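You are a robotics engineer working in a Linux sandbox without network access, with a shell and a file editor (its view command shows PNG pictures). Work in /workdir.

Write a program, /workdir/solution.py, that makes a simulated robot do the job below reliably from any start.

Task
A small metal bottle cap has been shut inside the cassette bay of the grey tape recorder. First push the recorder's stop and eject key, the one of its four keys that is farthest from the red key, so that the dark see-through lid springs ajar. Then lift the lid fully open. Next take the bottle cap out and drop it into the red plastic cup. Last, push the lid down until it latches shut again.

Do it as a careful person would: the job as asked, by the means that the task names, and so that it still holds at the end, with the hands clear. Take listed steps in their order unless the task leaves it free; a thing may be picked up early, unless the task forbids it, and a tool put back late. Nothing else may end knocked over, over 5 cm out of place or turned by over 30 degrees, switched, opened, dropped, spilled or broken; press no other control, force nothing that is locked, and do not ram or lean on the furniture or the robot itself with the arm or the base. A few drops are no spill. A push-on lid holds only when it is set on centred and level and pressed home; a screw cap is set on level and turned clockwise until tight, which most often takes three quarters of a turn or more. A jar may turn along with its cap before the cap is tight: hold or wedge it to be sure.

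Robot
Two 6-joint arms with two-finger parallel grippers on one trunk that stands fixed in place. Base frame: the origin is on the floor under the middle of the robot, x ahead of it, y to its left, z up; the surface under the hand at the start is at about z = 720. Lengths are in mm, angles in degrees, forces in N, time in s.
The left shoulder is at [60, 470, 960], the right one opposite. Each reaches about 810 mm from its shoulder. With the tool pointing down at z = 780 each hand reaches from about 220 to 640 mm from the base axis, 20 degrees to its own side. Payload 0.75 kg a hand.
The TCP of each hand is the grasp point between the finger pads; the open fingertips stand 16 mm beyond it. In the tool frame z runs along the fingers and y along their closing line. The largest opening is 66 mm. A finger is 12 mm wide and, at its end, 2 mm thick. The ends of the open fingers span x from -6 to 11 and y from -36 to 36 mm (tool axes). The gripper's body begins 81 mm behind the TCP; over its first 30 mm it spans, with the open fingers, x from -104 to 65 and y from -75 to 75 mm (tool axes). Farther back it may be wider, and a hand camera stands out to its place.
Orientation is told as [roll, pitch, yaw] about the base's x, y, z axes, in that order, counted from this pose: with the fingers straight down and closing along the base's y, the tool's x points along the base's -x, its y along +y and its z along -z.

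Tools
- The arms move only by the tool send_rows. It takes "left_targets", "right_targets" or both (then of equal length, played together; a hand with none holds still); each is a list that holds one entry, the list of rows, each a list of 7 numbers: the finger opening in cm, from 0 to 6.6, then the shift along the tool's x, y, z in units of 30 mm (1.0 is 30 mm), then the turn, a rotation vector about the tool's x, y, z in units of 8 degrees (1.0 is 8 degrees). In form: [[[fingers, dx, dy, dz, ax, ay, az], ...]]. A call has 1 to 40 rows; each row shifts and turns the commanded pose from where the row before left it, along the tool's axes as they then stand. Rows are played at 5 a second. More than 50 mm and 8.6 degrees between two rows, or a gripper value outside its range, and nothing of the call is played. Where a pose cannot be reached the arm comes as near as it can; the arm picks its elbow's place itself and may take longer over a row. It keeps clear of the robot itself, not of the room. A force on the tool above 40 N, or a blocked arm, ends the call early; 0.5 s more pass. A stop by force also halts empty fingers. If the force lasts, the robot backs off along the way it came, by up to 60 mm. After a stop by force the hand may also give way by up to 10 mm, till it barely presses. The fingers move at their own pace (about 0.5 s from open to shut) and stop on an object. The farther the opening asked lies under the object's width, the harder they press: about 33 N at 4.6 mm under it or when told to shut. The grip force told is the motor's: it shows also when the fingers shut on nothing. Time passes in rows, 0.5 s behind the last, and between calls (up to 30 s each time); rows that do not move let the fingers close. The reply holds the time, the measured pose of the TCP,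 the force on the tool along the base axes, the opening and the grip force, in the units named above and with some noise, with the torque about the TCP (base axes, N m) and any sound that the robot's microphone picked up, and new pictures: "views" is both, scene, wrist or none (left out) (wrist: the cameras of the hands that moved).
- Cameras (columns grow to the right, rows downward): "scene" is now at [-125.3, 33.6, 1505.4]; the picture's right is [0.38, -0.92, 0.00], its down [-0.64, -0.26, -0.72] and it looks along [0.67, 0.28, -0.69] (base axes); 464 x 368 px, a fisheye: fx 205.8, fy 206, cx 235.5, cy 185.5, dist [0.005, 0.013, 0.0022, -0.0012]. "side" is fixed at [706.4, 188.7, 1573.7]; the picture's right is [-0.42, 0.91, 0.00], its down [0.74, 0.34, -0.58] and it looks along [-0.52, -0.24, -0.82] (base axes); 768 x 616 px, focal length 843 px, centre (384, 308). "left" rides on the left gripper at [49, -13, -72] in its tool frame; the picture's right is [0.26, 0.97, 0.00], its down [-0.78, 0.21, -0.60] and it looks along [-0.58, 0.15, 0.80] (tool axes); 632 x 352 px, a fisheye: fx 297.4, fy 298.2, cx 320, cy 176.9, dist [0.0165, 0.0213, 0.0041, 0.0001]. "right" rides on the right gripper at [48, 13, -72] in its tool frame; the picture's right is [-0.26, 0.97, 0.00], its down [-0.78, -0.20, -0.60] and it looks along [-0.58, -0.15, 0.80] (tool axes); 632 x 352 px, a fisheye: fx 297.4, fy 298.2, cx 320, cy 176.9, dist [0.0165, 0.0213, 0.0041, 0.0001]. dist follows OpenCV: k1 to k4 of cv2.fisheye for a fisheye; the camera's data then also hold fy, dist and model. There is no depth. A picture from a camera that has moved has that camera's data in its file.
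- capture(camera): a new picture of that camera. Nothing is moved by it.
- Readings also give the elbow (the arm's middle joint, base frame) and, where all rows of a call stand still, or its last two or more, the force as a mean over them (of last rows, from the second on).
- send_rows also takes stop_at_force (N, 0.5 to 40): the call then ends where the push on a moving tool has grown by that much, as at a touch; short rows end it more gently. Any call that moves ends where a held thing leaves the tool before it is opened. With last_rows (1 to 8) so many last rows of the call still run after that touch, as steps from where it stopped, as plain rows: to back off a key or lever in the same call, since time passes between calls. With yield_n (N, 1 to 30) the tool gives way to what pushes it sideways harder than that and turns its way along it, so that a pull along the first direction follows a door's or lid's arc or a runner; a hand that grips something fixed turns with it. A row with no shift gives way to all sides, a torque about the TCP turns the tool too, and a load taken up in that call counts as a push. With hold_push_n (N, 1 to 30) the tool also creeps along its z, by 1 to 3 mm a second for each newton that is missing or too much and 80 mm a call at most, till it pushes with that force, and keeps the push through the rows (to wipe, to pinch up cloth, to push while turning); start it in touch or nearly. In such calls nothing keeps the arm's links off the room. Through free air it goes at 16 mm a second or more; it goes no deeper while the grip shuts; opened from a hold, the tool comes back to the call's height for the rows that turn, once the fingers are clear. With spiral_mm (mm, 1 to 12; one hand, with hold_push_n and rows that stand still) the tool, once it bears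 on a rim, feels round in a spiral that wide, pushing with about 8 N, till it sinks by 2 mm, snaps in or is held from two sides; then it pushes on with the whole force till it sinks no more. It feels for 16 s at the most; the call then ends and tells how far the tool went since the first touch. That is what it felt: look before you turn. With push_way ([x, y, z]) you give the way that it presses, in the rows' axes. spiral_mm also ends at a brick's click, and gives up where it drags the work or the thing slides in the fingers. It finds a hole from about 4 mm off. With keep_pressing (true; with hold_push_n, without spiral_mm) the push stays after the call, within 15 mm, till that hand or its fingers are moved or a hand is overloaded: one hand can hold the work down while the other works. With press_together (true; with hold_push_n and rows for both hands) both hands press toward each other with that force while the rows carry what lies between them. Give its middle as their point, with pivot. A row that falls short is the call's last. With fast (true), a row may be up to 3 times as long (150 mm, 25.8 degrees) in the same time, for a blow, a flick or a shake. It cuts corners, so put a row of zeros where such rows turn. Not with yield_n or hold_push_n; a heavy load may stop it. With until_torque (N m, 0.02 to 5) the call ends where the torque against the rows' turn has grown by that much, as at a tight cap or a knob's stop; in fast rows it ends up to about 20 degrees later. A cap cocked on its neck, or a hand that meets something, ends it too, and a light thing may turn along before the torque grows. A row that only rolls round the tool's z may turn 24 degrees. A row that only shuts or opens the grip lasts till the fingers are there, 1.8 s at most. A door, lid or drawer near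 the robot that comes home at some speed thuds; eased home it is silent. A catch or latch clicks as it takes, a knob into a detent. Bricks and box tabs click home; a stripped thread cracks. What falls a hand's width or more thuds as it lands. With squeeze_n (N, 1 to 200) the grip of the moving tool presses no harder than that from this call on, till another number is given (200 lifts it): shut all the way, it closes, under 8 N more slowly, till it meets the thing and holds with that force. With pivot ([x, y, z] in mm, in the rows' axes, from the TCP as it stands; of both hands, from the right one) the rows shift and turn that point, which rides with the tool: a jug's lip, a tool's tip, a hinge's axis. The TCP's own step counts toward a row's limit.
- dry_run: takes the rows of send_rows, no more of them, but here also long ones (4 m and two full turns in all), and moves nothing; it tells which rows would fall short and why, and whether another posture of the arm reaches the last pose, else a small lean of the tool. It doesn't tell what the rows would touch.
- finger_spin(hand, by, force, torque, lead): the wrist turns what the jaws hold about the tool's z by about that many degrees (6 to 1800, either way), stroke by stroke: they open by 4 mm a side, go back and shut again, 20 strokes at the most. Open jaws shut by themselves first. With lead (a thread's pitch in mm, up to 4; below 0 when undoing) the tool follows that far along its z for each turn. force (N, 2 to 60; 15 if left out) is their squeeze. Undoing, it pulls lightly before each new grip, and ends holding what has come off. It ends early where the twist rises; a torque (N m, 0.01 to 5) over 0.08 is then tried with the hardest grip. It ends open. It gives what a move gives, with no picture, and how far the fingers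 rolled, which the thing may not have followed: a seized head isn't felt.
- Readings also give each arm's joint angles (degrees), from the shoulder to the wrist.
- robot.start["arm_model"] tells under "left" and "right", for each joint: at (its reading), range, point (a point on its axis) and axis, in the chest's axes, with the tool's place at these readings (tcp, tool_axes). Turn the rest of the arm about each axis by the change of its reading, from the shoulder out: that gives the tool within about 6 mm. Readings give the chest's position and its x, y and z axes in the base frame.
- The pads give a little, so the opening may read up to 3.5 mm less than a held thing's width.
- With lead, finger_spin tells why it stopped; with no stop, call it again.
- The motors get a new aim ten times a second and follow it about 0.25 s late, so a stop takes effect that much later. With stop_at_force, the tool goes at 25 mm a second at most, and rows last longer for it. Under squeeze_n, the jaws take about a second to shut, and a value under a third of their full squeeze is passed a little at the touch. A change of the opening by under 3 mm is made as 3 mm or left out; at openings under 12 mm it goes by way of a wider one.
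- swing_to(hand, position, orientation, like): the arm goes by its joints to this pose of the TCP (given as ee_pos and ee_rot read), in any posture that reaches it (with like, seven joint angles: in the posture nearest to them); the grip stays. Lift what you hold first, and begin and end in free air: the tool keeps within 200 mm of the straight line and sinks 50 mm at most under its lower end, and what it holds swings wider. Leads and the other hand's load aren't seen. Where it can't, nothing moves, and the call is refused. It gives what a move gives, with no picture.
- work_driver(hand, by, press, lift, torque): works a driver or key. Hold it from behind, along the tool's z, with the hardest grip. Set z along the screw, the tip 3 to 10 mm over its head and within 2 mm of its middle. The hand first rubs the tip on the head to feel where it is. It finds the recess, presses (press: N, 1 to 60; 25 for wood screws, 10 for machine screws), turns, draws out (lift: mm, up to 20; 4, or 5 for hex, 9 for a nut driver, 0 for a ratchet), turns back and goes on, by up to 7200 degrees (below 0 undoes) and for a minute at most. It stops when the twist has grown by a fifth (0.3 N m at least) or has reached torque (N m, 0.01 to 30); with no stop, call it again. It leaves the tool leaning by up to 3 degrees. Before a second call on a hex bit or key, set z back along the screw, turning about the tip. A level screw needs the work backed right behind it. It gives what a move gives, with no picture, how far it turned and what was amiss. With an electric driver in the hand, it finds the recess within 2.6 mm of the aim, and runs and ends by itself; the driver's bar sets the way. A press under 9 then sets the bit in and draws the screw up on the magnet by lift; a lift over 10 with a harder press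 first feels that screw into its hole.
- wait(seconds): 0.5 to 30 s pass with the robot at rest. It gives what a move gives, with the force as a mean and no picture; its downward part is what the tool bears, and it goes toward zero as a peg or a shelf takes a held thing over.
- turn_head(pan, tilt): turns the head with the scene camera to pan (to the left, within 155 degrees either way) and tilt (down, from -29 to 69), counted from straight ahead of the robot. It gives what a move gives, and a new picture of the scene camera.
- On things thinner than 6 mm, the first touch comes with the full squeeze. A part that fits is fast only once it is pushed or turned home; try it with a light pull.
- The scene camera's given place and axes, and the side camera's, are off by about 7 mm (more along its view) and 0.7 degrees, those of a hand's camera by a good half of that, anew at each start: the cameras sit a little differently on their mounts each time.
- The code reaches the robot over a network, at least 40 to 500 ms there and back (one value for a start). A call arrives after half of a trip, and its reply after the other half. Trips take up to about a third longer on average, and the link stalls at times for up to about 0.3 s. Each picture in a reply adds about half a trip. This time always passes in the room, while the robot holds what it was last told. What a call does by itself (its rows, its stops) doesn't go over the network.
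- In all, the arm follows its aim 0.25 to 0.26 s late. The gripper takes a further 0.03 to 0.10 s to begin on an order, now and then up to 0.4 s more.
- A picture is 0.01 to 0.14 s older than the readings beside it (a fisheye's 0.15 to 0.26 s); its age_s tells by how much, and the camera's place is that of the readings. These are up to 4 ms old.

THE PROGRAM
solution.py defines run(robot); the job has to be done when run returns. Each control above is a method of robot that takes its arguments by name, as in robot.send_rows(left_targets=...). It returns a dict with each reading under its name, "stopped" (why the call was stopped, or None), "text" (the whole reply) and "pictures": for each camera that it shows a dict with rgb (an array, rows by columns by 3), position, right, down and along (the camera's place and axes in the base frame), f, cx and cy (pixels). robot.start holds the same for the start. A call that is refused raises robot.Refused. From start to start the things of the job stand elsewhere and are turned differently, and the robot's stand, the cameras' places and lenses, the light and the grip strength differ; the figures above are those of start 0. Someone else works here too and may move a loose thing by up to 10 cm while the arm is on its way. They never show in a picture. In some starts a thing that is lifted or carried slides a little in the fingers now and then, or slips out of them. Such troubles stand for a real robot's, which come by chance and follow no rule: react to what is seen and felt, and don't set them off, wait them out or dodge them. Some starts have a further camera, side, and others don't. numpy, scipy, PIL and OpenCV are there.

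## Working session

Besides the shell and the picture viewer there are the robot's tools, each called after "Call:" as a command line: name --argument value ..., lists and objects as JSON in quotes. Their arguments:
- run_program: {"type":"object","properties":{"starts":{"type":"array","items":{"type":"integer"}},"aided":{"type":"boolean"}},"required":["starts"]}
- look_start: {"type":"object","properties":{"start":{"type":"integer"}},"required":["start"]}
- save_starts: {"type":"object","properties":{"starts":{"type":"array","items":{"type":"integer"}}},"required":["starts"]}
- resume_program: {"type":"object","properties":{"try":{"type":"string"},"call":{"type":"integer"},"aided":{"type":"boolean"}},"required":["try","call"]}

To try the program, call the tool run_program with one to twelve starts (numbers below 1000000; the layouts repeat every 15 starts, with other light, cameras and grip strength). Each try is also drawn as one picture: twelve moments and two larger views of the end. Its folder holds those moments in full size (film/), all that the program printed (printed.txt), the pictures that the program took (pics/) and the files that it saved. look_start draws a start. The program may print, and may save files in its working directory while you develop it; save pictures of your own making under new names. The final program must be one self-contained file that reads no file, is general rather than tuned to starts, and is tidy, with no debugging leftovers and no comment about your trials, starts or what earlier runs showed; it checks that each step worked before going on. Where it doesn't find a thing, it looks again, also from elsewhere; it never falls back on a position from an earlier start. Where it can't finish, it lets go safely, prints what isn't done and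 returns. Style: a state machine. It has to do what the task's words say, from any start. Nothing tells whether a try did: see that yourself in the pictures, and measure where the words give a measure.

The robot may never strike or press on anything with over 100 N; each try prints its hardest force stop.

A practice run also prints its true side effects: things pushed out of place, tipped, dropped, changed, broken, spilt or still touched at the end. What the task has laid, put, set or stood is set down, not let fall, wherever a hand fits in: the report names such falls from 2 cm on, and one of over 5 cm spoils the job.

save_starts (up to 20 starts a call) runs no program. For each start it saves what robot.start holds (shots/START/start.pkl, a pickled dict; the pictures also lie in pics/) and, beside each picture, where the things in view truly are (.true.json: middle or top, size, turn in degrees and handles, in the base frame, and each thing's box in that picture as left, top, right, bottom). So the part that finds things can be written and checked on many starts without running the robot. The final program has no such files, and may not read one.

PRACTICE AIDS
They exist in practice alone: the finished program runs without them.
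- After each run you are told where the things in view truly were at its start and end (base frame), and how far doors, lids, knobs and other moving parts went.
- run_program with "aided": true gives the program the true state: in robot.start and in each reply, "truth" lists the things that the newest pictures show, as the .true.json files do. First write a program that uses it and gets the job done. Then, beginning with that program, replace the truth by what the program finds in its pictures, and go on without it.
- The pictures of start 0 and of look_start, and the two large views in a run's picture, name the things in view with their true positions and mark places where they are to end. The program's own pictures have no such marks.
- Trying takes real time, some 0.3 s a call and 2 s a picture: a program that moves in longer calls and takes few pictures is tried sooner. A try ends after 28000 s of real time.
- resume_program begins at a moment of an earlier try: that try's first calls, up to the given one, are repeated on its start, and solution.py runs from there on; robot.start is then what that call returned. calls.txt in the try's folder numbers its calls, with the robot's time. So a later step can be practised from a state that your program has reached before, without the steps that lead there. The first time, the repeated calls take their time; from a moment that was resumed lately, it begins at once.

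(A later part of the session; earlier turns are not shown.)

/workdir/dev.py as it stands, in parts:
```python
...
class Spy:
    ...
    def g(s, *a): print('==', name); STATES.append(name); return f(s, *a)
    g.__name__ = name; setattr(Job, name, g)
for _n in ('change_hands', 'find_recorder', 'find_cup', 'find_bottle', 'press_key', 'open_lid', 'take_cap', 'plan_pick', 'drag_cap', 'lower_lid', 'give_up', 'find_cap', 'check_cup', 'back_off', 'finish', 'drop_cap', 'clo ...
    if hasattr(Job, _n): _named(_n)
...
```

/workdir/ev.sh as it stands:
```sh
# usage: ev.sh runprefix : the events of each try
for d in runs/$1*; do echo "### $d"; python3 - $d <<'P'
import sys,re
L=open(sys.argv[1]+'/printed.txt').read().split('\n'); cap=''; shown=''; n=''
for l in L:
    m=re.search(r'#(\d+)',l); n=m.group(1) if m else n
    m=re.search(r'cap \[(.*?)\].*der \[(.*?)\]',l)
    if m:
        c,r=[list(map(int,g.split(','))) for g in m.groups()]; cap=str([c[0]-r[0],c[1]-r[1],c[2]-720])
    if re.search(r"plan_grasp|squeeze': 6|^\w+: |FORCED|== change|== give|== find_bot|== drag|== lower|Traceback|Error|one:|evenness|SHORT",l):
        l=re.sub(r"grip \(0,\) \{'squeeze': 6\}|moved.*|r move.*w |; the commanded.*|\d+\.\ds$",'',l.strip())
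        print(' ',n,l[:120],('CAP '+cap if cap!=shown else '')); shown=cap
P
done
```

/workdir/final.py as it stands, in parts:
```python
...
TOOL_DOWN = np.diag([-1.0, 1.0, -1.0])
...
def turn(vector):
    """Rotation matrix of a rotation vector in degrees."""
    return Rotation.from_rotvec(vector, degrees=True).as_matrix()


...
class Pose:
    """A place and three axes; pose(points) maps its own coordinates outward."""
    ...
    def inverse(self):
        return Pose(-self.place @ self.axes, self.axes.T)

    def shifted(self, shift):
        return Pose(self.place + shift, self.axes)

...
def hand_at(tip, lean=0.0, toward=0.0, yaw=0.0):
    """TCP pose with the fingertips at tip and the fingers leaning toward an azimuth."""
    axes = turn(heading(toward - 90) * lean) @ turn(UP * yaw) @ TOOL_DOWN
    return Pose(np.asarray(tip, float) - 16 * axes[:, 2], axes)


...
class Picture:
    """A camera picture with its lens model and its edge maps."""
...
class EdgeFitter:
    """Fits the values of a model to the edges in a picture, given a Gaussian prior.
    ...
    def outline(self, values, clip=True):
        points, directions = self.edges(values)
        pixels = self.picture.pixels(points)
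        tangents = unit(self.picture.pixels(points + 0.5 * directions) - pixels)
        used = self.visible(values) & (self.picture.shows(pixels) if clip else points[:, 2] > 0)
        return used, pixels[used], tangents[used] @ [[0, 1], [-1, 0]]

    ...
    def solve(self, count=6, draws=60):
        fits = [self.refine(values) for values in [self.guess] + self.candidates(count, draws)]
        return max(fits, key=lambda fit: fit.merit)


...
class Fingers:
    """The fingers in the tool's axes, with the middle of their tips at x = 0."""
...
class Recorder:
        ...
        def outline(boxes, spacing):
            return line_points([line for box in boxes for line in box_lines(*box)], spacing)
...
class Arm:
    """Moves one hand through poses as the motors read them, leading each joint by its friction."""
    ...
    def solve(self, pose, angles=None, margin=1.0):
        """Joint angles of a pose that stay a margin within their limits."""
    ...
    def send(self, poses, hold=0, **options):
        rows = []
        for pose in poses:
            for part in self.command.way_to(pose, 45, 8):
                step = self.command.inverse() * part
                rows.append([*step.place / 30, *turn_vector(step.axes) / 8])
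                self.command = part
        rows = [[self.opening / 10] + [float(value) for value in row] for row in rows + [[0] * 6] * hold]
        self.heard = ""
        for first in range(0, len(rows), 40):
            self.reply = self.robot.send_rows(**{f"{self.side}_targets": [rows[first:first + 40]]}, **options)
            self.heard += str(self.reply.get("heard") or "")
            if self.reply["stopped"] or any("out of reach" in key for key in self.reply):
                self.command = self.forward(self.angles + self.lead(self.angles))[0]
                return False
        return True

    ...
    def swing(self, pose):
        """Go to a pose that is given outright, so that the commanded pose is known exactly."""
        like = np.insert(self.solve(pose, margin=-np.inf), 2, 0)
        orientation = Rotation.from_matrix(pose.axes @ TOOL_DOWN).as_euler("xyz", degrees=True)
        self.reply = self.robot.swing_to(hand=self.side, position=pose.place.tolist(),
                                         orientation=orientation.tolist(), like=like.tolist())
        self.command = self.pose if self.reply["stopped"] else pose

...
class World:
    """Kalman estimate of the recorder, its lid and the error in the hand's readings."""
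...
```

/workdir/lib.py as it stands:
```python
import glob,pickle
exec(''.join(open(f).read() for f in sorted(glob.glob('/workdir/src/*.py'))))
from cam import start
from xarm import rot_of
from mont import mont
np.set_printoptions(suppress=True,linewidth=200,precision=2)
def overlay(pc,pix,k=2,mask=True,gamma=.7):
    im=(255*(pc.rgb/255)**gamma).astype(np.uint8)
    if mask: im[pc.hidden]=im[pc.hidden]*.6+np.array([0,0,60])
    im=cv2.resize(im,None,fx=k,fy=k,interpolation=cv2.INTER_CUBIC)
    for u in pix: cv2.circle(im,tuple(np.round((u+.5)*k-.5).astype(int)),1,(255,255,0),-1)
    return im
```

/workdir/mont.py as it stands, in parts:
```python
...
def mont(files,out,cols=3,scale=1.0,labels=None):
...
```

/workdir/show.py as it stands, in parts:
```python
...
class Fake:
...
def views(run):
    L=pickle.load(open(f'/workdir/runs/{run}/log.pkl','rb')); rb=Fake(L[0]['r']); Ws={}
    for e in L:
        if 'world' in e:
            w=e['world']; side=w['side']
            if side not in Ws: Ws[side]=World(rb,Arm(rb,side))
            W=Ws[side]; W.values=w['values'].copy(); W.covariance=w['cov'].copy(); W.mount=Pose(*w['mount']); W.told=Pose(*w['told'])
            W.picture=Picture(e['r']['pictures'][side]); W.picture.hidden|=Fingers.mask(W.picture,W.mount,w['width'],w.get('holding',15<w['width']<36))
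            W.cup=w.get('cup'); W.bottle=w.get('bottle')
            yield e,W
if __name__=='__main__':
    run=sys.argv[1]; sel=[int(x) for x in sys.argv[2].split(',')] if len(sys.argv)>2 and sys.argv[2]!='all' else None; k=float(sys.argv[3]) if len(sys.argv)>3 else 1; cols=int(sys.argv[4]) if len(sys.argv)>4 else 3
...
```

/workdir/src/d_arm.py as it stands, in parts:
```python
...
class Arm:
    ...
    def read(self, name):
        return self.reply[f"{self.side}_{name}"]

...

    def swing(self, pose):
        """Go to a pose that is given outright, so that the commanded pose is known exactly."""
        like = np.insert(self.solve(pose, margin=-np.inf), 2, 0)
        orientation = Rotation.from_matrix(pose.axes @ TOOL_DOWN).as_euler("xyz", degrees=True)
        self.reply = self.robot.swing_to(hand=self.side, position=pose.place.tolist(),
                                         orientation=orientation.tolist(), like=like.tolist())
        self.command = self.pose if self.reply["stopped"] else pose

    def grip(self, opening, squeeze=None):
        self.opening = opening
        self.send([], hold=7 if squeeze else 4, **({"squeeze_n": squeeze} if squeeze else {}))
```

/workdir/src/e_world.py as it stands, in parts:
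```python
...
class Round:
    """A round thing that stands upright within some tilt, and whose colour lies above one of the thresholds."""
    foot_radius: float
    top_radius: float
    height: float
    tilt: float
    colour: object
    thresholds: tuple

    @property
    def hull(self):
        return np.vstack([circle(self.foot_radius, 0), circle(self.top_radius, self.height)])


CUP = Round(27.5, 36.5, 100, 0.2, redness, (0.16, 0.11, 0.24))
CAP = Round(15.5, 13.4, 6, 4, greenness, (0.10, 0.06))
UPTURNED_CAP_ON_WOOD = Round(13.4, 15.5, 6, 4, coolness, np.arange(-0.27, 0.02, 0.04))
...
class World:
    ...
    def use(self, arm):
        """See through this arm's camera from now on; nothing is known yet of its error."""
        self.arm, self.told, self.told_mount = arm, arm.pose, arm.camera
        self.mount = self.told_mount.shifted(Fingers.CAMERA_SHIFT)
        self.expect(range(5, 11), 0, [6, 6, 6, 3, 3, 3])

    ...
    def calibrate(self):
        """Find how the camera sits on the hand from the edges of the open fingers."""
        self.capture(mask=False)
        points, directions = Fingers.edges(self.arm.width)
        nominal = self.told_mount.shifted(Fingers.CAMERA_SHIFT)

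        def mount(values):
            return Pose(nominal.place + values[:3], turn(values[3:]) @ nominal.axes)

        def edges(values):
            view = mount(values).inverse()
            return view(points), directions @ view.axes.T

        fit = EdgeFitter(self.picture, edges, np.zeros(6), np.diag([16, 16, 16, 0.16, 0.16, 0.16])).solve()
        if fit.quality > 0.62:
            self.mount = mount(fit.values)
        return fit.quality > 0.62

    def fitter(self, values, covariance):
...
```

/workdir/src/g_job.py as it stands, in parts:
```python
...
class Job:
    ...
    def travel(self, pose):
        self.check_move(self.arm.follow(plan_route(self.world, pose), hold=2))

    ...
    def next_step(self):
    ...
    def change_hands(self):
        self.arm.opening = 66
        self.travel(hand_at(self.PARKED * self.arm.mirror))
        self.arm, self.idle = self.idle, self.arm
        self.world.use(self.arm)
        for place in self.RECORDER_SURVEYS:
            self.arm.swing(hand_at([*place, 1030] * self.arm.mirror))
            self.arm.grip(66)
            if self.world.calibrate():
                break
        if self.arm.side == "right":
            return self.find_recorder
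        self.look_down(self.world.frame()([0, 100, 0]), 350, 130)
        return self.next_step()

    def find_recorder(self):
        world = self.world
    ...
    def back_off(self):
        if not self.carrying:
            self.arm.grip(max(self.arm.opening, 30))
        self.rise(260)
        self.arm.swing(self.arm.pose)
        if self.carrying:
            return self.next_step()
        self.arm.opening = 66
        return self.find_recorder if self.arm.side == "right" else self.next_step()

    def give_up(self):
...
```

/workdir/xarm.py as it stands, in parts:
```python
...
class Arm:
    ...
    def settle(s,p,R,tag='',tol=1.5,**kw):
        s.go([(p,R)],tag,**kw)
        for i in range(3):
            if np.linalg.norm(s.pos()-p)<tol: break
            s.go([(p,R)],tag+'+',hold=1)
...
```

```bash
cd /workdir && head -75 runs/027_start110/printed.txt | cut -c1-220
```

```text
== change_hands
  #1 t4 l move [ 330.  330. 1106.] err [-3.4  1.4  6.1] w 66.1   
  #3 grip (66,) {} w 66.1 F 0.1 moved [0.2 0.5 0.4] 
  #4 look  LID -0.0 cup [348, 132, 770] der [490, -130, 746]
change_hands: it found no way there; nothing moved
== back_off
  #5 grip (66,) {} w 66.1 F 0.1 moved [ 0.2  0.2 -0.1] 
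== find_recorder
  #7 t11 r move [ 380. -130. 1026.] err [-1.2  0.1  0.5] w 66.1   
  #8 look  LID -0.0 cup [348, 132, 770] der [490, -130, 746]
     fit True [ 494.5 -126.9  774.4   -0.8   -0.4    6.    -1.6   -2.4    0.7    2.9   -0.1] n 505 q 0.66
  #9 t18 r move [ 418.4 -134.3  982.7] err [ 0.3 -1.5 -0. ] w 66.1   
  #10 look  LID -0.0 cup [348, 132, 770] der [490, -130, 746]
     fit True [ 494.6 -126.6  774.5   -0.7   -0.7    6.3   -1.9   -3.4    0.7    2.8   -0.3] n 404 q 0.66
== find_cup
  plan_view [390.   80.  722.5] (430, 170) lean 30 turned -162 eye [-22.1 -36.9 430. ] 0.7s
  #11 t27 r move [ 362.9   41.3 1069.9] err [-0.4  0.3 -2.2] w 66.1   
  #12 look  LID -0.0 cup [348, 132, 770] der [490, -130, 746]
     fit True [ 494.6 -126.6  774.5   -0.6   -0.7    6.5   -2.     2.8    0.5    1.2   -0.3] n 241 q 0.67
== press_key
  #13 t33 r move [ 445.7 -115.6  937.4] err [2.  1.6 4.1] w 66.1   
  #14 look  LID -0.0 cup [348, 132, 770] der [490, -130, 746]
     fit True [ 494.5 -126.5  774.5   -0.3   -0.7    8.1   -2.2   -4.6    0.7    2.6    0.1] n 370 q 0.66
  #15 t37 r move [556.5 -97.5 879.7] err [-1.5 -0.6 -4.1] w 66.1   
  #16 look  LID -0.0 cup [348, 132, 770] der [490, -130, 746]
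     fit True [ 494.6 -126.8  774.5   -0.6   -0.8    8.7   -1.    -3.6    1.     1.8   -0.3] n 152 q 0.73
  #17 grip (0,) {} w 0.0 F 22.8 moved [1.5 0.6 0.6] 
  #18 t42 r move [568.2 -86.7 843.7] err [-2.5 -0.1 -2.6] w 0.0   
  #19 look  LID -0.0 cup [348, 132, 770] der [490, -130, 746]
     fit True [ 494.6 -126.7  774.5   -0.6   -1.     9.    -0.7   -3.8    1.1    1.5   -0.2] n 167 q 0.69
  #20 t46 r move [576.4 -77.8 818.9] err [-0.1 -0.5 -1.4] w 0.0   
  #21 look  LID -0.0 cup [348, 132, 770] der [490, -130, 746]
     fit True [ 494.6 -126.7  774.5   -0.6   -1.     9.2   -0.9   -3.2    1.1    1.6    0. ] n 150 q 0.69
  #22 t49 r move [576.2 -77.6 798.4] err [0.2 0.8 1.1] w 0.0   
  #23 t50 r move [576.2 -77.6 794.4] err [0.6 1.  3.4] w 0.0   
  #24 t51 r move [576.2 -77.6 790.4] err [1.1 1.2 5.6] w 0.0 click  
  #25 t54 r move [555.6 -99.5 878.4] err [0.4 0.5 1.4] w 0.0   
  #26 t57 r move [ 472.6 -125.7  923.5] err [0.4 0.9 1. ] w 61.7   
  #27 look  LID 12.2 cup [348, 132, 770] der [490, -130, 746]
     fit True [ 494.6 -126.8  774.5   -0.7   10.7    7.    -3.3   -5.2    0.4    2.5   -0.5] n 287 q 0.67
== open_lid
  #28 t60 r move [ 514.8 -124.1  923.3] err [0.6 0.  0.1] w 61.7   
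  #29 t62 r move [ 534.8 -124.1  873.3] err [ 0.  -0.1  0.4] w 61.7   
  #30 look  LID 12.2 cup [348, 132, 770] der [490, -130, 746]
     fit True [ 494.5 -126.7  774.5   -0.5   10.     8.8   -4.5   -6.4    0.6    2.1   -0.6] n 237 q 0.68
  #31 t65 r move [ 538.6 -122.7  847. ] err [ 0.1  0.8 -0.2] w 61.7   
  #32 look  LID 12.2 cup [348, 132, 770] der [490, -130, 746]
     fit True [ 494.5 -126.7  774.5   -0.5   10.1    8.4   -4.6   -6.6    0.6    1.8   -0.5] n 192 q 0.63
  #33 t68 r move [ 541.7 -122.6  831.6] err [0.2 0.3 1.3] w 61.7   
  #34 look  LID 12.2 cup [348, 132, 770] der [490, -130, 746]
     fit True [ 494.6 -126.7  774.5   -0.6   10.3    8.3   -4.7   -6.3    0.7    1.6   -0.4] n 170 q 0.62
  #35 t70 r move [ 543.8 -122.5  819.8] err [-1.  -0.2 -1.5] w 61.7   
  #36 grip (0,) {'squeeze': 8} w 40.0 F 6.8 moved [ 2.  -1.5 -1.1] 
  #37 t80 r move [ 426.1 -121.4  871.7] err [-0.9 -0.1 -2.8] w 18.2  stopped in row 25 (right hand): the held thing left the tool; the commanded pose is now the measured one SHORT
  #38 grip (62.0,) {} w 61.7 F 0.1 moved [0.1 0.1 0. ] 
open_lid: a move was stopped
== back_off
  #39 grip (62.0,) {} w 61.7 F 0.1 moved [0.  0.  0.1] 
  #40 t86 r move [ 425.3 -121.4  988.8] err [0.1 0.5 5.5] w 61.7   
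== find_recorder
  #42 t90 r move [ 371.7 -125.3 1032.3] err [ 0.5 -1.7 -2.8] w 65.9   
  #43 look  LID 94.0 cup [348, 132, 770] der [490, -130, 746]
     fit True [ 492.4 -125.5  774.3   -0.8   10.4    4.4   -0.9   -2.3    0.6    3.    -0.2] n 480 q 0.59
  #44 t97 r move [ 417.8 -133.6  982.6] err [ 0.2 -0.8 -1.1] w 65.9   
  #45 look  LID 94.0 cap [508, -130, 757] cup [348, 132, 770] der [490, -130, 746]
     fit True [ 492.9 -125.3  774.6   -0.8   93.8    3.7   -0.9   -3.1    0.8    2.7   -0.4] n 464 q 0.68
== open_lid
  #46 t104 r move [ 369.5 -123.1  919.4] err [-0.5  0.4 -2.3] w 62.8   
  #47 t106 r move [ 389.5 -123.1  869.4] err [-0.5 -0.2  1.5] w 62.8   
  #48 look  LID 94.0 cap [508, -130, 757] cup [348, 132, 770] der [490, -130, 746]
     fit True [ 492.7 -125.5  774.5   -1.2   93.6    8.4   -6.7    2.9   -1.     0.3   -0.9] n 105 q 0.47
  #49 t109 r move [ 411.9 -117.3  865.2] err [ 1.   0.7 -0.6] w 62.8   
  #50 look  LID 94.0 cup [348, 132, 770] der [490, -130, 746]
     fit False [ 492.7 -125.7  774.5   -1.4   93.6    9.1   -5.9    2.4   -1.     0.2   -1.1] n 103 q 0.36
open_lid: the recorder is not where it was
```

```bash
cd /workdir && sh ev.sh 027_start110; awk 'NR>75' runs/027_start110/printed.txt | grep -A22 "== open_lid" | grep "==\|fit\|look\|grip\|^[a-z]" | head -90 | cut -c1-150; python3 show.py 027_start110 4,34,48,50 1.3 2
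```

```text
### runs/027_start110
   == change_hands 
  4 change_hands: it found no way there; nothing  
  37 #37 t80 the measured one SHORT 
  38 open_lid: a move was stopped 
  50 open_lid: the recorder is not where it was CAP [18, 0, 37]
  62 open_lid: the recorder is not where it was 
  74 open_lid: the recorder is not where it was 
  86 open_lid: the recorder is not where it was 
  100 open_lid: the recorder is not where it was 
  110 open_lid: the recorder is not where it was 
  133 plan_grasp r [ 17.9   0.6 -18. ] lid 100 (30, 130, 1.2)  
  161 #161  w 31.7 F 6.6  
  163 #163  w 28.4 F 6.7  
  164 take_cap: the cap has left the fingers 
  174 plan_grasp r [  9.9  -0.5 -18. ] lid 100 (35, 130, 1.5)  CAP [10, -1, 37]
  189 #189  w 16.0 F 5.6  
  190 take_cap: the fingers missed the cap 
  200 plan_grasp r [  2.1   4.2 -18. ] lid 100 (10, -180, 2.5)  CAP [2, 5, 37]
  215 #215  w 0.0 F 0.1  
  216 take_cap: the fingers missed the cap 
  219 #219 t484 the measured one SHORT 
  219 back_off: a move was stopped 
  229 plan_grasp r [ -0.8  -1.4 -18. ] lid 100 (15, 175, 2.7)  CAP [0, -1, 37]
  246 #246  w 28.3 F 4.9  
  247 #247 t547 the measured one SHORT 
  247 take_cap: the cap has left the fingers 
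  257 plan_grasp r [ -0.6  -5.1 -18. ] lid 99 (15, -180, 2.1)  CAP [0, -5, 37]
  274 #274  w 27.4 F 7.0  
  275 #275 t611 the measured one SHORT 
  275 take_cap: the cap has left the fingers 
  285 plan_grasp r [ -0.9 -10.8 -18. ] lid 99 (15, 175, 2.8)  CAP [-1, -11, 37]
  309 #309  w 31.9 F 4.2  
  311 #311  w 28.3 F 6.5  
  315 FORCED DROP at [-27.5  16.7 154. ] 2/16 
  315 drop_cap: the cap has left the fingers 
  330 cup evenness 0.70 [344.5 133.4 723.4] CAP [62, -27, 55]
  332 cup evenness 0.78 [350.7 133.8 723.4] 
  336 plan_grasp r [ 59.3 -28.5 -18. ] lid 99 None  
  336 plan_grasp drag None  
  336 == change_hands 
  346 == find_bottle 
  364 plan_grasp l [ 61.8 -26.9   0. ] lid 100 None  
  364 plan_grasp l [ 61.8 -26.9   0. ] lid 20 None  
  364 plan_grasp drag None  
  364 == change_hands 
  368 change_hands: it found no way there; nothing  
  378 plan_grasp r [ 61.8 -26.8   0. ] lid 101 (10, -5, 3.8)  
  402 #402  w 29.2 F 5.7  
  406 FORCED DROP at [-17.5 128.4 117.5] 4/15 
  406 drop_cap: the cap has left the fingers 
  415 plan_grasp r [ 25.1 -26.5 -18. ] lid 101 (15, 145, 4.7)  CAP [24, -24, 43]
  438 #438  w 29.5 F 6.8  
  442 drop_cap: the cup is not where it was CAP [-124, 252, 179]
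  445 #445 t1017 the measured one SHORT 
  445 find_cup: the cap has left the fingers 
  461 cup evenness -0.04 [347.2 137.5 723.7] CAP [-127, 270, 7]
  472 Done: the cap is in the cup and the lid is latched. 
== open_lid
  #60 look  LID 94.0 cap [508, -130, 757] cup [348, 132, 770] der [490, -130, 746]
     fit True [ 497.5 -130.1  774.7   -1.7   93.8   13.1  -10.8    2.6   -1.1   -0.    -1.4] n 107 q 0.47
  #62 look  LID 94.0 cup [348, 132, 770] der [490, -130, 746]
     fit False [ 497.5 -130.2  774.7   -1.7   93.8   14.2  -10.3    1.7   -1.1   -0.1   -1.5] n 101 q 0.39
open_lid: the recorder is not where it was
== back_off
  #63 grip (62.0,) {} w 62.8 F 0.0 moved [0.3 0.5 0.2] 
== find_recorder
  #67 look  LID 94.0 cup [348, 132, 770] der [490, -130, 746]
     fit True [ 500.4 -132.4  774.8   -1.9   94.    10.2   -4.6   -2.8    0.7    2.6   -1.3] n 578 q 0.68
  #69 look  LID 94.0 cap [508, -130, 757] cup [348, 132, 770] der [490, -130, 746]
     fit True [ 500.5 -131.5  774.9   -1.4   94.1   10.5   -5.9   -3.6    0.8    2.5   -1.1] n 466 q 0.66
== open_lid
  #72 look  LID 94.0 cap [508, -130, 757] cup [348, 132, 770] der [490, -130, 746]
     fit True [ 500.3 -131.8  774.8   -1.9   93.9   15.9  -12.4    3.    -1.     0.1   -1.5] n 107 q 0.46
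  #74 look  LID 94.0 cup [348, 132, 770] der [490, -130, 746]
     fit False [ 500.3 -131.9  774.8   -1.9   93.9   16.8  -11.8    2.3   -1.     0.    -1.7] n 101 q 0.37
open_lid: the recorder is not where it was
== back_off
  #75 grip (62.0,) {} w 62.8 F 0.1 moved [0.4 0.5 0.2] 
== find_recorder
  #79 look  LID 94.0 cup [348, 132, 770] der [490, -130, 746]
     fit True [ 498.8 -133.9  774.6   -0.7   94.     8.6   -8.1   -2.6    0.4    2.6   -0.2] n 576 q 0.67
  #81 look  LID 94.0 cap [508, -130, 757] cup [348, 132, 770] der [490, -130, 746]
     fit True [ 498.8 -133.4  774.7   -0.5   94.     9.1   -8.7   -3.5    0.8    2.5   -0.1] n 466 q 0.66
== open_lid
  #84 look  LID 94.0 cap [508, -130, 757] cup [348, 132, 770] der [490, -130, 746]
     fit True [ 498.7 -133.7  774.6   -1.    93.8   14.2  -15.9    2.5   -1.1    0.1   -0.8] n 106 q 0.46
  #86 look  LID 94.0 cup [348, 132, 770] der [490, -130, 746]
     fit False [ 498.6 -133.9  774.6   -1.1   93.8   15.7  -15.1    1.4   -1.1    0.    -0.9] n 100 q 0.41
open_lid: the recorder is not where it was
== back_off
  #87 grip (62.0,) {} w 62.8 F 0.0 moved [0.4 0.5 0.2] 
== find_recorder
  #91 look  LID 94.0 cup [348, 132, 770] der [490, -130, 746]
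     fit True [ 498.9 -130.9  774.7   -1.4   94.     9.1   -4.    -2.7    0.5    2.6   -0.8] n 575 q 0.67
  #93 look  LID 94.0 cap [508, -130, 757] cup [348, 132, 770] der [490, -130, 746]
     fit True [ 499.1 -130.1  774.8   -1.    94.1    9.2   -5.1   -3.4    0.7    2.5   -0.6] n 466 q 0.67
== open_lid
  #96 look  LID 94.0 cap [508, -130, 757] cup [348, 132, 770] der [490, -130, 746]
     fit True [ 498.9 -130.4  774.7   -1.4   93.9   14.2  -11.3    2.5   -1.1   -0.    -1.1] n 107 q 0.46
  #98 look  LID 94.0 cup [348, 132, 770] der [490, -130, 746]
     fit True [ 498.9 -130.3  774.7   -1.4   93.9   15.6  -11.5    1.6   -1.1   -0.1   -1. ] n 98 q 0.43
  #100 look  LID 94.0 cup [348, 132, 770] der [490, -130, 746]
     fit False [ 498.8 -130.3  774.7   -1.4   93.9   16.2  -11.5    1.3   -1.1   -0.    -1. ] n 81 q 0.42
open_lid: the recorder is not where it was
== back_off
  #101 grip (62.0,) {} w 62.8 F 0.0 moved [0.3 0.5 0.2] 
== find_recorder
  #105 look  LID 94.0 cup [348, 132, 770] der [490, -130, 746]
     fit True [ 508.9 -134.6  783.3   -1.1   93.2    7.9   -2.8  -11.3   -0.1   -0.9   -1.4] n 567 q 0.55
  #107 look  LID 94.0 cap [508, -130, 757] cup [348, 132, 770] der [490, -130, 746]
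     fit True [ 508.4 -133.   782.4   -0.8   97.2    9.2   -4.8   -7.2    0.2   -0.5   -0.7] n 477 q 0.57
== open_lid
  #110 look  LID 94.0 cup [348, 132, 770] der [490, -130, 746]
     fit False [ 508.6 -133.   782.6   -0.7   97.5    6.9   -5.1  -16.2    0.9    1.2   -1.3] n 179 q 0.19
open_lid: the recorder is not where it was
== back_off
  #111 grip (62.0,) {} w 62.8 F 0.1 moved [0.2 0.5 0.3] 
== find_recorder
  #115 look  LID 94.0 cup [348, 132, 770] der [490, -130, 746]
     fit True [ 506.7 -127.5  777.5   -1.3   96.4   10.3   -1.9   -5.5    0.8    1.2   -0.8] n 572 q 0.65
  #117 look  LID 94.0 cap [508, -130, 757] cup [348, 132, 770] der [490, -130, 746]
     fit True [ 505.7 -127.4  776.8   -1.3   95.7   13.    -2.3   -3.3    0.8    1.8   -1.1] n 475 q 0.66
== open_lid
  #120 look  LID 94.0 cap [508, -130, 757] cup [348, 132, 770] der [490, -130, 746]
     fit True [ 505.5 -127.9  776.7   -1.8   95.5   19.5   -8.7    2.4   -1.2   -1.3   -1.4] n 111 q 0.44
  #122 look  LID 94.0 cup [348, 132, 770] der [490, -130, 746]
     fit True [ 505.5 -127.7  776.7   -1.7   95.5   21.    -9.4    2.1   -0.9   -1.2   -1.1] n 102 q 0.42
  #124 look  LID 94.0 cup [348, 132, 770] der [490, -130, 746]
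     fit True [ 505.4 -127.5  776.7   -1.6   95.5   21.7   -9.7    1.9   -0.8   -1.2   -1. ] n 84 q 0.44
  #126 grip (0,) {'squeeze': 8} w 40.5 F 5.3 moved [ 1.2  0.  -1.7] 
  #128 grip (62.0,) {} w 62.5 F 0.1 moved [-2.4  2.2 -0.5] 
  #131 look  LID 100.0 cap [508, -130, 757] cup [348, 132, 770] der [490, -130, 746]
     fit True [ 505.4 -127.2  776.6   -1.2   99.6   15.7   -2.9   -1.5    1.2    2.6   -0.4] n 497 q 0.65
== find_cap
  #133 look  LID 100.0 cap [508, -130, 757] cup [348, 132, 770] der [490, -130, 746]
     fit True [ 505.4 -128.   776.7   -2.    99.9   13.6    2.6    0.6    0.7    2.2   -1.5] n 276 q 0.70
```

View /workdir/v/a.png

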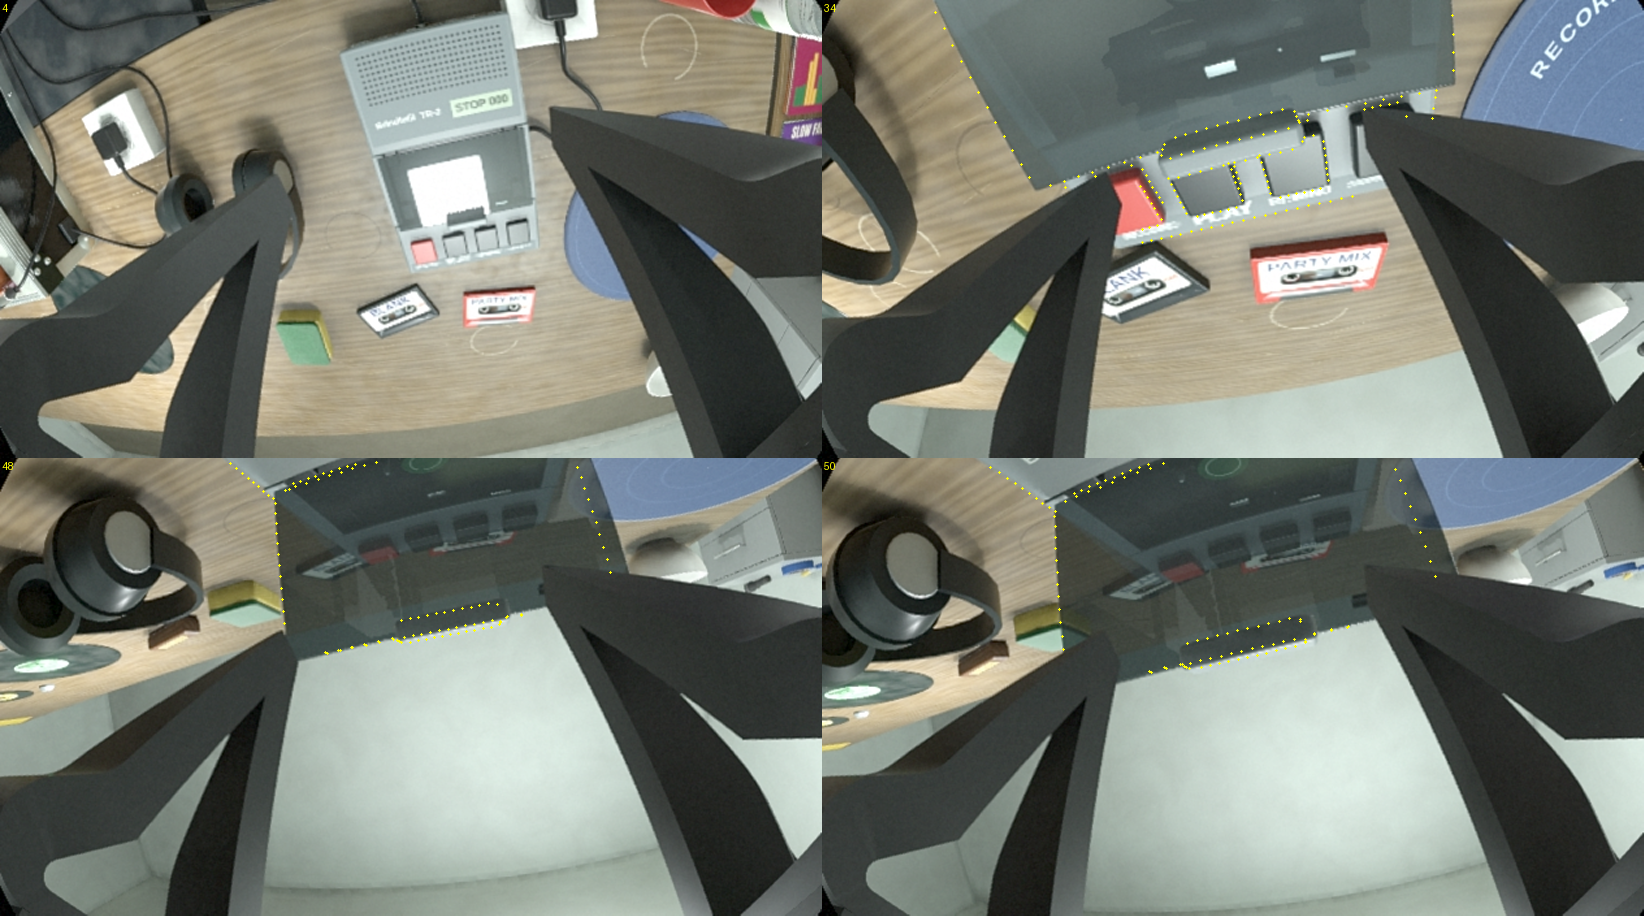

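```bash
cd /workdir && cat > t52.py <<'P'
from show import *
np.set_printoptions(suppress=True,precision=1,linewidth=200)
def calib(W,pic,width,**k):
    points, directions = Fingers.edges(width)
    nominal = W.told_mount.shifted(Fingers.CAMERA_SHIFT)
    def mount(values): return Pose(nominal.place + values[:3], turn(values[3:]) @ nominal.axes)
    def edges(values):
        view = mount(values).inverse(); return view(points), directions @ view.axes.T
    F=EdgeFitter(pic, edges, np.zeros(6), np.diag([16, 16, 16, 0.16, 0.16, 0.16]))
    return F,F.solve(**k)
if __name__=='__main__':
  ims=[];lab=[]
  for d in sorted(glob.glob('runs/02[0-7]*/log.pkl')):
    L=pickle.load(open(d,'rb')); rb=Fake(L[0]['r'])
    for i,e in enumerate(L):
        if 'world' in e and L[i-2]['call']=='swing_to' and L[i-1]['call']=='send_rows' and e['world']['width']>60 and not np.any(np.array(list(L[i-1]['args'].values())[0])[0,:,1:]):
            s=e['world']['side']; W=World(rb,Arm(rb,s)); pic=Picture(e['r']['pictures'][s])
            F,f=calib(W,pic,e['world']['width']); F,g=calib(W,pic,e['world']['width'],count=16,draws=300)
            print(d[5:-8],e['n'],s[0],f.values,'%.2f'%f.quality, '' if abs(f.values-g.values).max()<.3 else (g.values,round(g.quality,2)))
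            if f.quality<.68: ims.append(overlay(pic,F.outline(f.values)[1],1.4,mask=False)); lab.append(d[5:-8])
  mont(ims,'v/a.png',2,labels=lab)
P
python3 t52.py
```

```text
020_start1 4 r [ 1.3 -0.6  5.8  0.1 -0.  -0.1] 0.83 
020_start11 4 r [ 3.7  1.2 -7.2  0.2  0.  -0.1] 0.85 
020_start12 4 r [ 4.8  0.9  2.7 -0.2  0.1  0.3] 0.79 
020_start4 4 r [ 2.8 -0.8 -3.1 -0.3 -0.1  0.4] 0.84 
020_start5 4 r [-4.5 -1.5  1.1 -0.  -0.1 -0.1] 0.76 
021_start12 4 r [ 4.8  0.9  2.7 -0.2  0.1  0.3] 0.79 
021_start5 4 r [-4.5 -1.5  1.  -0.  -0.1 -0.1] 0.76 
021_start8 4 r [-2.3  0.6 -1.  -0.1  0.  -0.1] 0.82 
021_start8 83 l [ 1.9  1.3  2.   0.   0.1 -0.1] 0.78 
021_start8 246 r [-2.3  0.6 -1.  -0.1  0.  -0.1] 0.82 
021_start9 4 r [-3.8 -2.7  5.   0.1 -0.1 -0.1] 0.83 
021_start9 76 l [-0.1  4.   3.8 -0.2  0.   0.2] 0.76 
022_start13 4 r [-3.5  0.9  4.8 -0.  -0.1  0.1] 0.82 
022_start13 166 l [-0.9  2.8  5.9 -0.   0.1 -0.2] 0.78 
022_start13 208 r [-3.5  0.9  4.8 -0.  -0.1  0.1] 0.79 
022_start13 259 l [-0.9  2.8  5.9 -0.   0.1 -0.2] 0.78 
022_start13 303 r [-3.5  0.8  4.8 -0.  -0.1  0. ] 0.78 
022_start3 4 r [ 2.3 -2.  -0.2  0.1  0.   0. ] 0.80 
022_start7 4 r [-0.3  2.1  3.5 -0.2  0.1  0.1] 0.84 
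022_start9 4 r [-3.8 -2.7  5.   0.1 -0.1 -0.1] 0.84 
022_start9 108 l [-0.2  4.   3.8 -0.1  0.   0.2] 0.76 
022_start9 228 r [-3.8 -2.7  5.   0.1 -0.1 -0.1] 0.83 
023_start14 4 r [ 5.2 -1.  -2.8  0.1  0.1 -0. ] 0.78 
023_start14 71 l [-2.  -1.6  3.9  0.1  0.1  0.2] 0.76 
023_start3 4 r [ 2.3 -2.  -0.2  0.1  0.   0. ] 0.80 
023_start3 111 l [-2.8  1.9  1.6  0.1 -0.2 -0.1] 0.77 
023_start3 147 r [ 2.3 -2.1 -0.2  0.1  0.1 -0. ] 0.81 
023_start6 4 r [ 1.3 -2.5 -2.3 -0.   0.1  0. ] 0.77 
023_start6 111 l [-1.3  2.5 -1.5  0.1 -0.  -0.2] 0.76 
023_start6 248 r [ 1.3 -2.5 -2.2  0.   0.1  0.1] 0.76 
023_start7 4 r [-0.3  2.1  3.5 -0.2  0.1  0.1] 0.84 
024_start1 4 r [ 1.3 -0.6  5.8  0.1 -0.  -0.1] 0.83 
024_start10 4 r [-1.5 -0.4  5.   0.1 -0.  -0.2] 0.83 
024_start14 4 r [ 5.2 -1.  -2.8  0.1  0.1 -0. ] 0.78 
026_start20 4 r [ 4.3 -0.9  2.6  0.2  0.2 -0.1] 0.79 
026_start22 4 r [ 0.4  1.  -0.8  0.1  0.  -0. ] 0.83 
026_start27 4 r [-0.7 -2.3 -4.9  0.1 -0.   0.1] 0.76 
026_start27 84 l [ 3.4 -1.8 -5.9 -0.   0.1  0.1] 0.74 
026_start27 124 r [-0.7 -2.3 -4.9  0.  -0.   0.1] 0.78 
026_start30 4 r [-2.5  1.2 -4.6 -0.1 -0.   0.1] 0.80 
027_start105 4 r [ 2.1  0.5 -1.7  0.1 -0.  -0.1] 0.83 
027_start105 99 l [ 1.2  0.1  3.9  0.2  0.  -0.1] 0.77 
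027_start105 237 r [ 2.   0.5 -1.7  0.1  0.  -0.1] 0.83 
027_start106 4 r [ 1.   0.8  0.2 -0.3  0.1  0.4] 0.81 
027_start107 4 r [-3.9 -0.3  3.7 -0.   0.1 -0.1] 0.83 
027_start107 152 l [-1.  -1.8 -4.1 -0.   0.  -0.1] 0.79 
027_start107 190 r [-3.9 -0.3  3.7 -0.   0.1 -0.1] 0.83 
027_start108 4 r [ 1.2 -1.9  1.6 -0.   0.   0.1] 0.81 
027_start109 4 r [ 1.6  1.1  5.6 -0.2 -0.   0.1] 0.82 
027_start109 137 l [-0.1 -0.1  1.6  0.1 -0.   0. ] 0.79 
027_start109 145 r [ 1.6  1.2  5.7 -0.2 -0.   0.1] 0.81 
027_start109 198 l [-0.1 -0.1  1.6  0.1 -0.   0. ] 0.78 
027_start109 304 r [ 1.6  1.1  5.7 -0.2 -0.   0.1] 0.81 
027_start110 4 r [-5.3 -2.9  4.5  0.   0.2 -0.3] 0.58 (array([-6.6, -2. ,  8.6, -0.2,  0.1, -0.1]), np.float64(0.75))
027_start110 340 l [ 3.4  0.9 -1.1 -0.1  0.1  0.1] 0.74 
027_start110 368 r [-5.  -3.   3.8  0.   0.2 -0.3] 0.58 (array([-6.5, -2. ,  8.6, -0.2,  0. , -0. ]), np.float64(0.74))
027_start111 4 r [-1.7 -2.1  5.  -0.  -0.1  0.1] 0.77 
027_start112 4 r [ 0.1 -0.1  5.  -0.3  0.1  0.1] 0.84 
```

View /workdir/v/a.png

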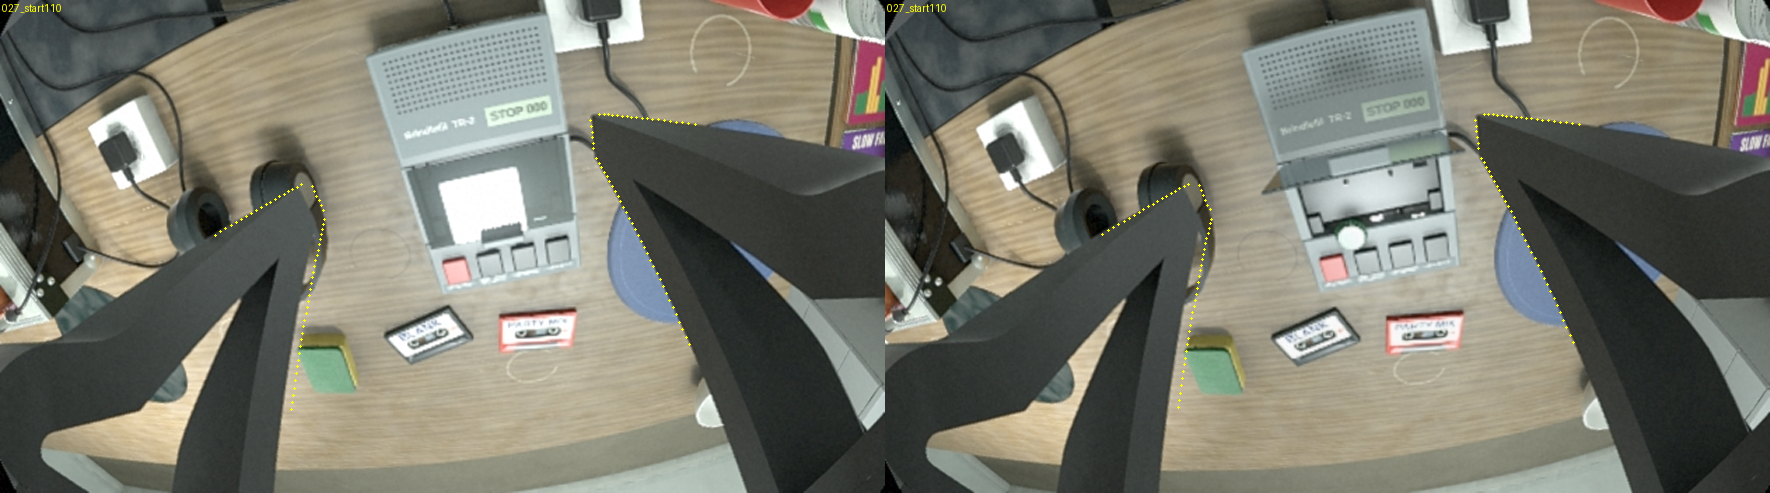

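```bash
cd /workdir && python3 - <<'P'
def edit(p,*pairs):
    s=open(p).read()
    for a,b in pairs:
        assert s.count(a)==1,(a,s.count(a)); s=s.replace(a,b)
    open(p,'w').write(s)
edit('src/g_job.py',("""        self.world.use(self.arm)
        for place in self.RECORDER_SURVEYS:
            self.arm.swing(hand_at([*place, 1030] * self.arm.mirror))
            self.arm.grip(66)
            if self.world.calibrate():
                break
""",'''        self.world.use(self.arm)
        self.arm.settle()
        return self.get_bearings

    def get_bearings(self):
        """Calibrate the camera, against other backgrounds if need be, and take a look at the recorder."""
        self.arm.opening = 66
        for place in self.RECORDER_SURVEYS:
            if not self.world.calibrated:
                self.travel(hand_at([*place, 1010] * self.arm.mirror))
                self.world.calibrate()
'''),("""        self.arm.swing(self.arm.pose)
        if self.carrying:
            return self.next_step()
        self.arm.opening = 66
        return self.find_recorder if self.arm.side == "right" else self.next_step()
""","""        self.arm.settle()
        return self.next_step() if self.carrying else self.get_bearings
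"""))
edit('src/d_arm.py',('''    def swing(self, pose):
        """Go to a pose that is given outright, so that the commanded pose is known exactly."""
        like = np.insert(self.solve(pose, margin=-np.inf), 2, 0)
        orientation = Rotation.from_matrix(pose.axes @ TOOL_DOWN).as_euler("xyz", degrees=True)
        self.reply = self.robot.swing_to(hand=self.side, position=pose.place.tolist(),
                                         orientation=orientation.tolist(), like=like.tolist())
        self.command = self.pose if self.reply["stopped"] else pose
''','''    def settle(self):
        """Command the present pose outright, so that the commanded pose is known exactly."""
        pose = self.pose
        self.reply = self.robot.swing_to(hand=self.side, position=pose.place.tolist(),
                                         orientation=list(self.read("ee_rot")), like=list(self.read("joint angles")))
        self.command = self.pose if self.reply["stopped"] else pose
'''))
edit('src/e_world.py',("""        self.mount = self.told_mount.shifted(Fingers.CAMERA_SHIFT)
        self.expect""","""        self.mount, self.mount_quality = self.told_mount.shifted(Fingers.CAMERA_SHIFT), 0.5
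        self.expect"""),
("""    @property
    def table(self):
""","""    @property
    def calibrated(self):
        return self.mount_quality > 0.68

    @property
    def table(self):
"""),
("""np.diag([16, 16, 16, 0.16, 0.16, 0.16])).solve()
        if fit.quality > 0.62:
            self.mount = mount(fit.values)
        return fit.quality > 0.62
""","""np.diag([20, 16, 25, 0.16, 0.16, 0.16])).solve(20, 500)
        if fit.quality > self.mount_quality:
            self.mount, self.mount_quality = mount(fit.values), fit.quality
"""))
P
sed -i "s/'change_hands', 'find_recorder'/'change_hands', 'get_bearings', 'find_recorder'/" dev.py
cat >> dev.py <<'P'
_cal = World.calibrate
def calibrate(s):
    t = time.time(); _cal(s); print('  calibrate %.2f' % s.mount_quality, s.mount.place - s.told_mount.place - Fingers.CAMERA_SHIFT, '%.1fs' % (time.time() - t))
World.calibrate = calibrate
P
for d in runs/02[0-7]*; do awk -v d=$d '/^==/{s=$2} s=="open_lid" && /fit/ {gsub(/[\[\]]/,"");if($7>60) printf "%s ", $NF} END{print d}' $d/printed.txt; done | grep -v "^runs\|^[0-9.]* runs"; for s in 105 109 107; do sh ev.sh 027_start$s; done
```

```text
0.62 0.61 0.56 0.53 0.63 runs/021_start12
0.66 0.59 0.54 0.52 0.66 runs/023_start6
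0.49 0.48 0.52 0.53 0.51 0.61 runs/024_start14
0.59 0.49 0.49 0.51 0.58 runs/026_start27
0.47 0.36 0.47 0.39 0.46 0.37 0.46 0.41 0.46 0.43 0.42 0.19 0.44 0.42 0.44 0.65 runs/027_start110
### runs/027_start105
   == change_hands 
  39 plan_grasp r [ 17.6  -0.7 -18. ] lid 101 (30, 130, 1.3)  CAP [18, 0, 37]
  53 #53  w 29.3 F 7.2  
  57 FORCED DROP at [  7.3  27.6 154.4] 10/15 
  57 drop_cap: the cap has left the fingers 
  66 plan_grasp r [ 28.4   5.5 -18. ] lid 101 (10, 165, 3.0)  CAP [28, 6, 37]
  80 #80  w 29.2 F 6.8  
  84 FORCED DROP at [-60.9 152.6 158.3] 7/15 
  84 drop_cap: the cap has left the fingers 
  95 == change_hands CAP [22, 137, 6]
  105 == find_bottle 
  117 plan_grasp l [ 22.3 136.7 -52. ] lid 100 (15, -90, 3.0)  
  134 #134  w 28.3 F 6.7  CAP [18, 138, 3]
  135 #135 t322 l move [459.5   4.9 758.4] err [-0.3 -2.2  4.1] w 0.0  stopped in row 3 (left hand): the held thing left the t 
  135 take_cap: the cap has left the fingers 
  143 plan_grasp l [ 21.7 140.1 -52. ] lid 100 (15, -80, 2.9)  CAP [20, 141, 3]
  157 #157  w 6.1 F 8.0  
  158 take_cap: the fingers missed the cap 
  166 plan_grasp l [ 20.2 145.1 -52. ] lid 100 (10, -70, 3.4)  CAP [19, 145, 3]
  185 #185  w 29.3 F 5.8  
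  187 #187 t451 l move [458.1  12.  815.5] err [  1.9   0.2 -27.3] w 9.7  stopped in row 3 (left hand): the held thing left th 
  187 take_cap: the cap has left the fingers 
  195 plan_grasp l [ 15.7 148.3 -52. ] lid 100 (10, -65, 2.8)  CAP [15, 148, 3]
  208 #208  w 0.4 F 0.8  
  209 take_cap: the fingers missed the cap 
  217 plan_grasp l [ 14.7 143.2 -52. ] lid 100 (10, -35, -0.9)  CAP [14, 143, 3]
  217 plan_grasp l [ 14.7 143.2 -52. ] lid 20 (10, -35, -0.9)  
  217 plan_grasp drag (Grasp(lean=10, yaw=-40, room=np.float64(2.520412630357278)), 9, array([-27, -18,   0]))  
  217 == drag_cap 
  233 == change_hands CAP [-10, 129, 3]
  245 plan_grasp r [ -8.9 128.9 -52. ] lid 100 (10, 115, 0.9)  
  245 plan_grasp r [ -8.9 128.9 -52. ] lid 20 (20, -10, 1.4)  
  262 #262  w 29.3 F 5.4  
  273 cup evenness -0.17 [313.7 106.9 720.7] CAP [-132, 234, 7]
  283 Done: the cap is in the cup and the lid is latched. 
### runs/027_start109
   == change_hands 
  39 plan_grasp r [ 18.3   0.5 -18. ] lid 99 (25, 140, 1.0)  CAP [18, 0, 37]
  53 #53  w 29.2 F 5.3  
  57 FORCED DROP at [ -2.4 146.1 134.1] 4/12 
  57 drop_cap: the cap has left the fingers 
  66 plan_grasp r [ 12.5  45.1 -18. ] lid 100 (35, 130, -0.7)  CAP [13, 45, 37]
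  75 take_cap: something is in the way of the fingers 
  85 plan_grasp r [ 12.5  46.5 -18. ] lid 100 None  CAP [13, 46, 37]
  85 plan_grasp drag (Grasp(lean=15, yaw=160, room=6), 3, array([ 0, -9,  0]))  
  85 == drag_cap 
  100 plan_grasp r [ 13.4  45.4 -18. ] lid 100 (-35, -55, -0.8)  CAP [14, 45, 37]
  109 take_cap: something is in the way of the fingers 
  119 plan_grasp r [ 13.4  46.3 -18. ] lid 100 None  
  119 plan_grasp drag (Grasp(lean=30, yaw=140, room=np.float64(4.370506059173076)), 3, array([ 0, -9,  0]))  
  119 == drag_cap 
  133 == change_hands CAP [14, 43, 37]
  141 plan_grasp l [ 13.6  43.  -18. ] lid 100 None  
  141 plan_grasp drag None  
  141 == change_hands 
  151 plan_grasp r [ 12.5  48.2 -18. ] lid 100 None  
  151 plan_grasp drag (Grasp(lean=35, yaw=135, room=np.float64(5.514885344883908)), 9, array([ 18, -27,   0]))  
  151 == drag_cap 
  165 plan_grasp r [ 17.7  31.3 -18. ] lid 100 (30, 135, 3.1)  CAP [18, 39, 37]
  178 #178  w 29.9 F 6.9  
  182 FORCED DROP at [-61.8 250.1 137. ] 8/11 
  182 drop_cap: the cap has left the fingers 
  194 == change_hands CAP [4, 203, 3]
  204 plan_grasp l [  4.2 202.3 -52. ] lid 101 (5, 120, 3.1)  
  217 #217  w 27.6 F 7.1  
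  218 #218 t624 l move [441.7  77.  755.6] err [-0.5 -0.2 -0.3] w 0.0  stopped in row 4 (left hand): the held thing left the t 
  218 take_cap: the cap has left the fingers 
  226 plan_grasp l [  6.3 203.7 -52. ] lid 101 (5, 120, 3.1)  CAP [6, 205, 3]
  242 #242  w 26.5 F 6.1  
  243 #243 t682 l move [443.6  78.8 755.2] err [ 1.   0.1 -1.8] w 9.0  stopped in row 4 (left hand): the held thing left the t 
  243 take_cap: the cap has left the fingers 
  253 plan_grasp l [  8.2 212.1 -52. ] lid 101 (0, 145, 0.4)  CAP [4, 209, 3]
  253 plan_grasp l [  8.2 212.1 -52. ] lid 20 (0, 145, 0.4)  
  267 #267  w 0.0 F 6.4  
  268 take_cap: the fingers missed the cap 
  276 plan_grasp l [ -9.2 219.1 -52. ] lid 101 (10, 150, 2.7)  CAP [-8, 221, 3]
  289 #289  w 29.7 F 4.9  
  300 cup evenness -0.10 [379.4 125.5 718.7] CAP [-57, 256, 7]
  300 == change_hands 
  317 Done: the cap is in the cup and the lid is latched. 
### runs/027_start107
   == change_hands 
  39 plan_grasp r [ 18.1   0.2 -18. ] lid 100 (25, 135, 1.1)  CAP [18, 0, 37]
  52 #52  w 29.0 F 6.7  
  56 FORCED DROP at [-52.9 161.3 153.3] 7/13 
  56 drop_cap: the cap has left the fingers 
  70 plan_grasp r [-11.  102.9 -52. ] lid 99 None  CAP [-12, 103, 3]
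  70 plan_grasp r [-11.  102.9 -52. ] lid 20 (5, 95, 0.9)  
  70 == lower_lid 
  81 plan_grasp r [-10.6 104.  -52. ] lid 17 (5, 95, -0.2)  
  90 take_cap: something is in the way of the fingers 
  102 plan_grasp r [-10.9 104.4 -52. ] lid 16 (5, 95, -0.6)  
  102 plan_grasp drag (Grasp(lean=10, yaw=-10, room=np.float64(2.1716052623508153)), 6, array([-9, 18,  0]))  
  102 == drag_cap 
  118 plan_grasp r [-19.7 118.9 -52. ] lid 16 (0, -60, 5.2)  CAP [-20, 120, 3]
  131 #131  w 36.3 F 3.9  
  133 #133  w 29.0 F 7.6  
  137 FORCED DROP at [-65.5 207.9 119.9] 2/7 
  137 drop_cap: the cap has left the fingers 
  148 == change_hands CAP [-33, 159, 10]
  158 plan_grasp l [-31.6 156.6 -52. ] lid 17 (10, 70, 0.8)  
  173 #173  w 37.0 F 4.0  
  175 #175  w 28.1 F 7.6  
  186 cup evenness -0.21 [358.7  98.3 717.8] CAP [-81, 239, 7]
  186 == change_hands 
  203 Done: the cap is in the cup and the lid is latched. 
```

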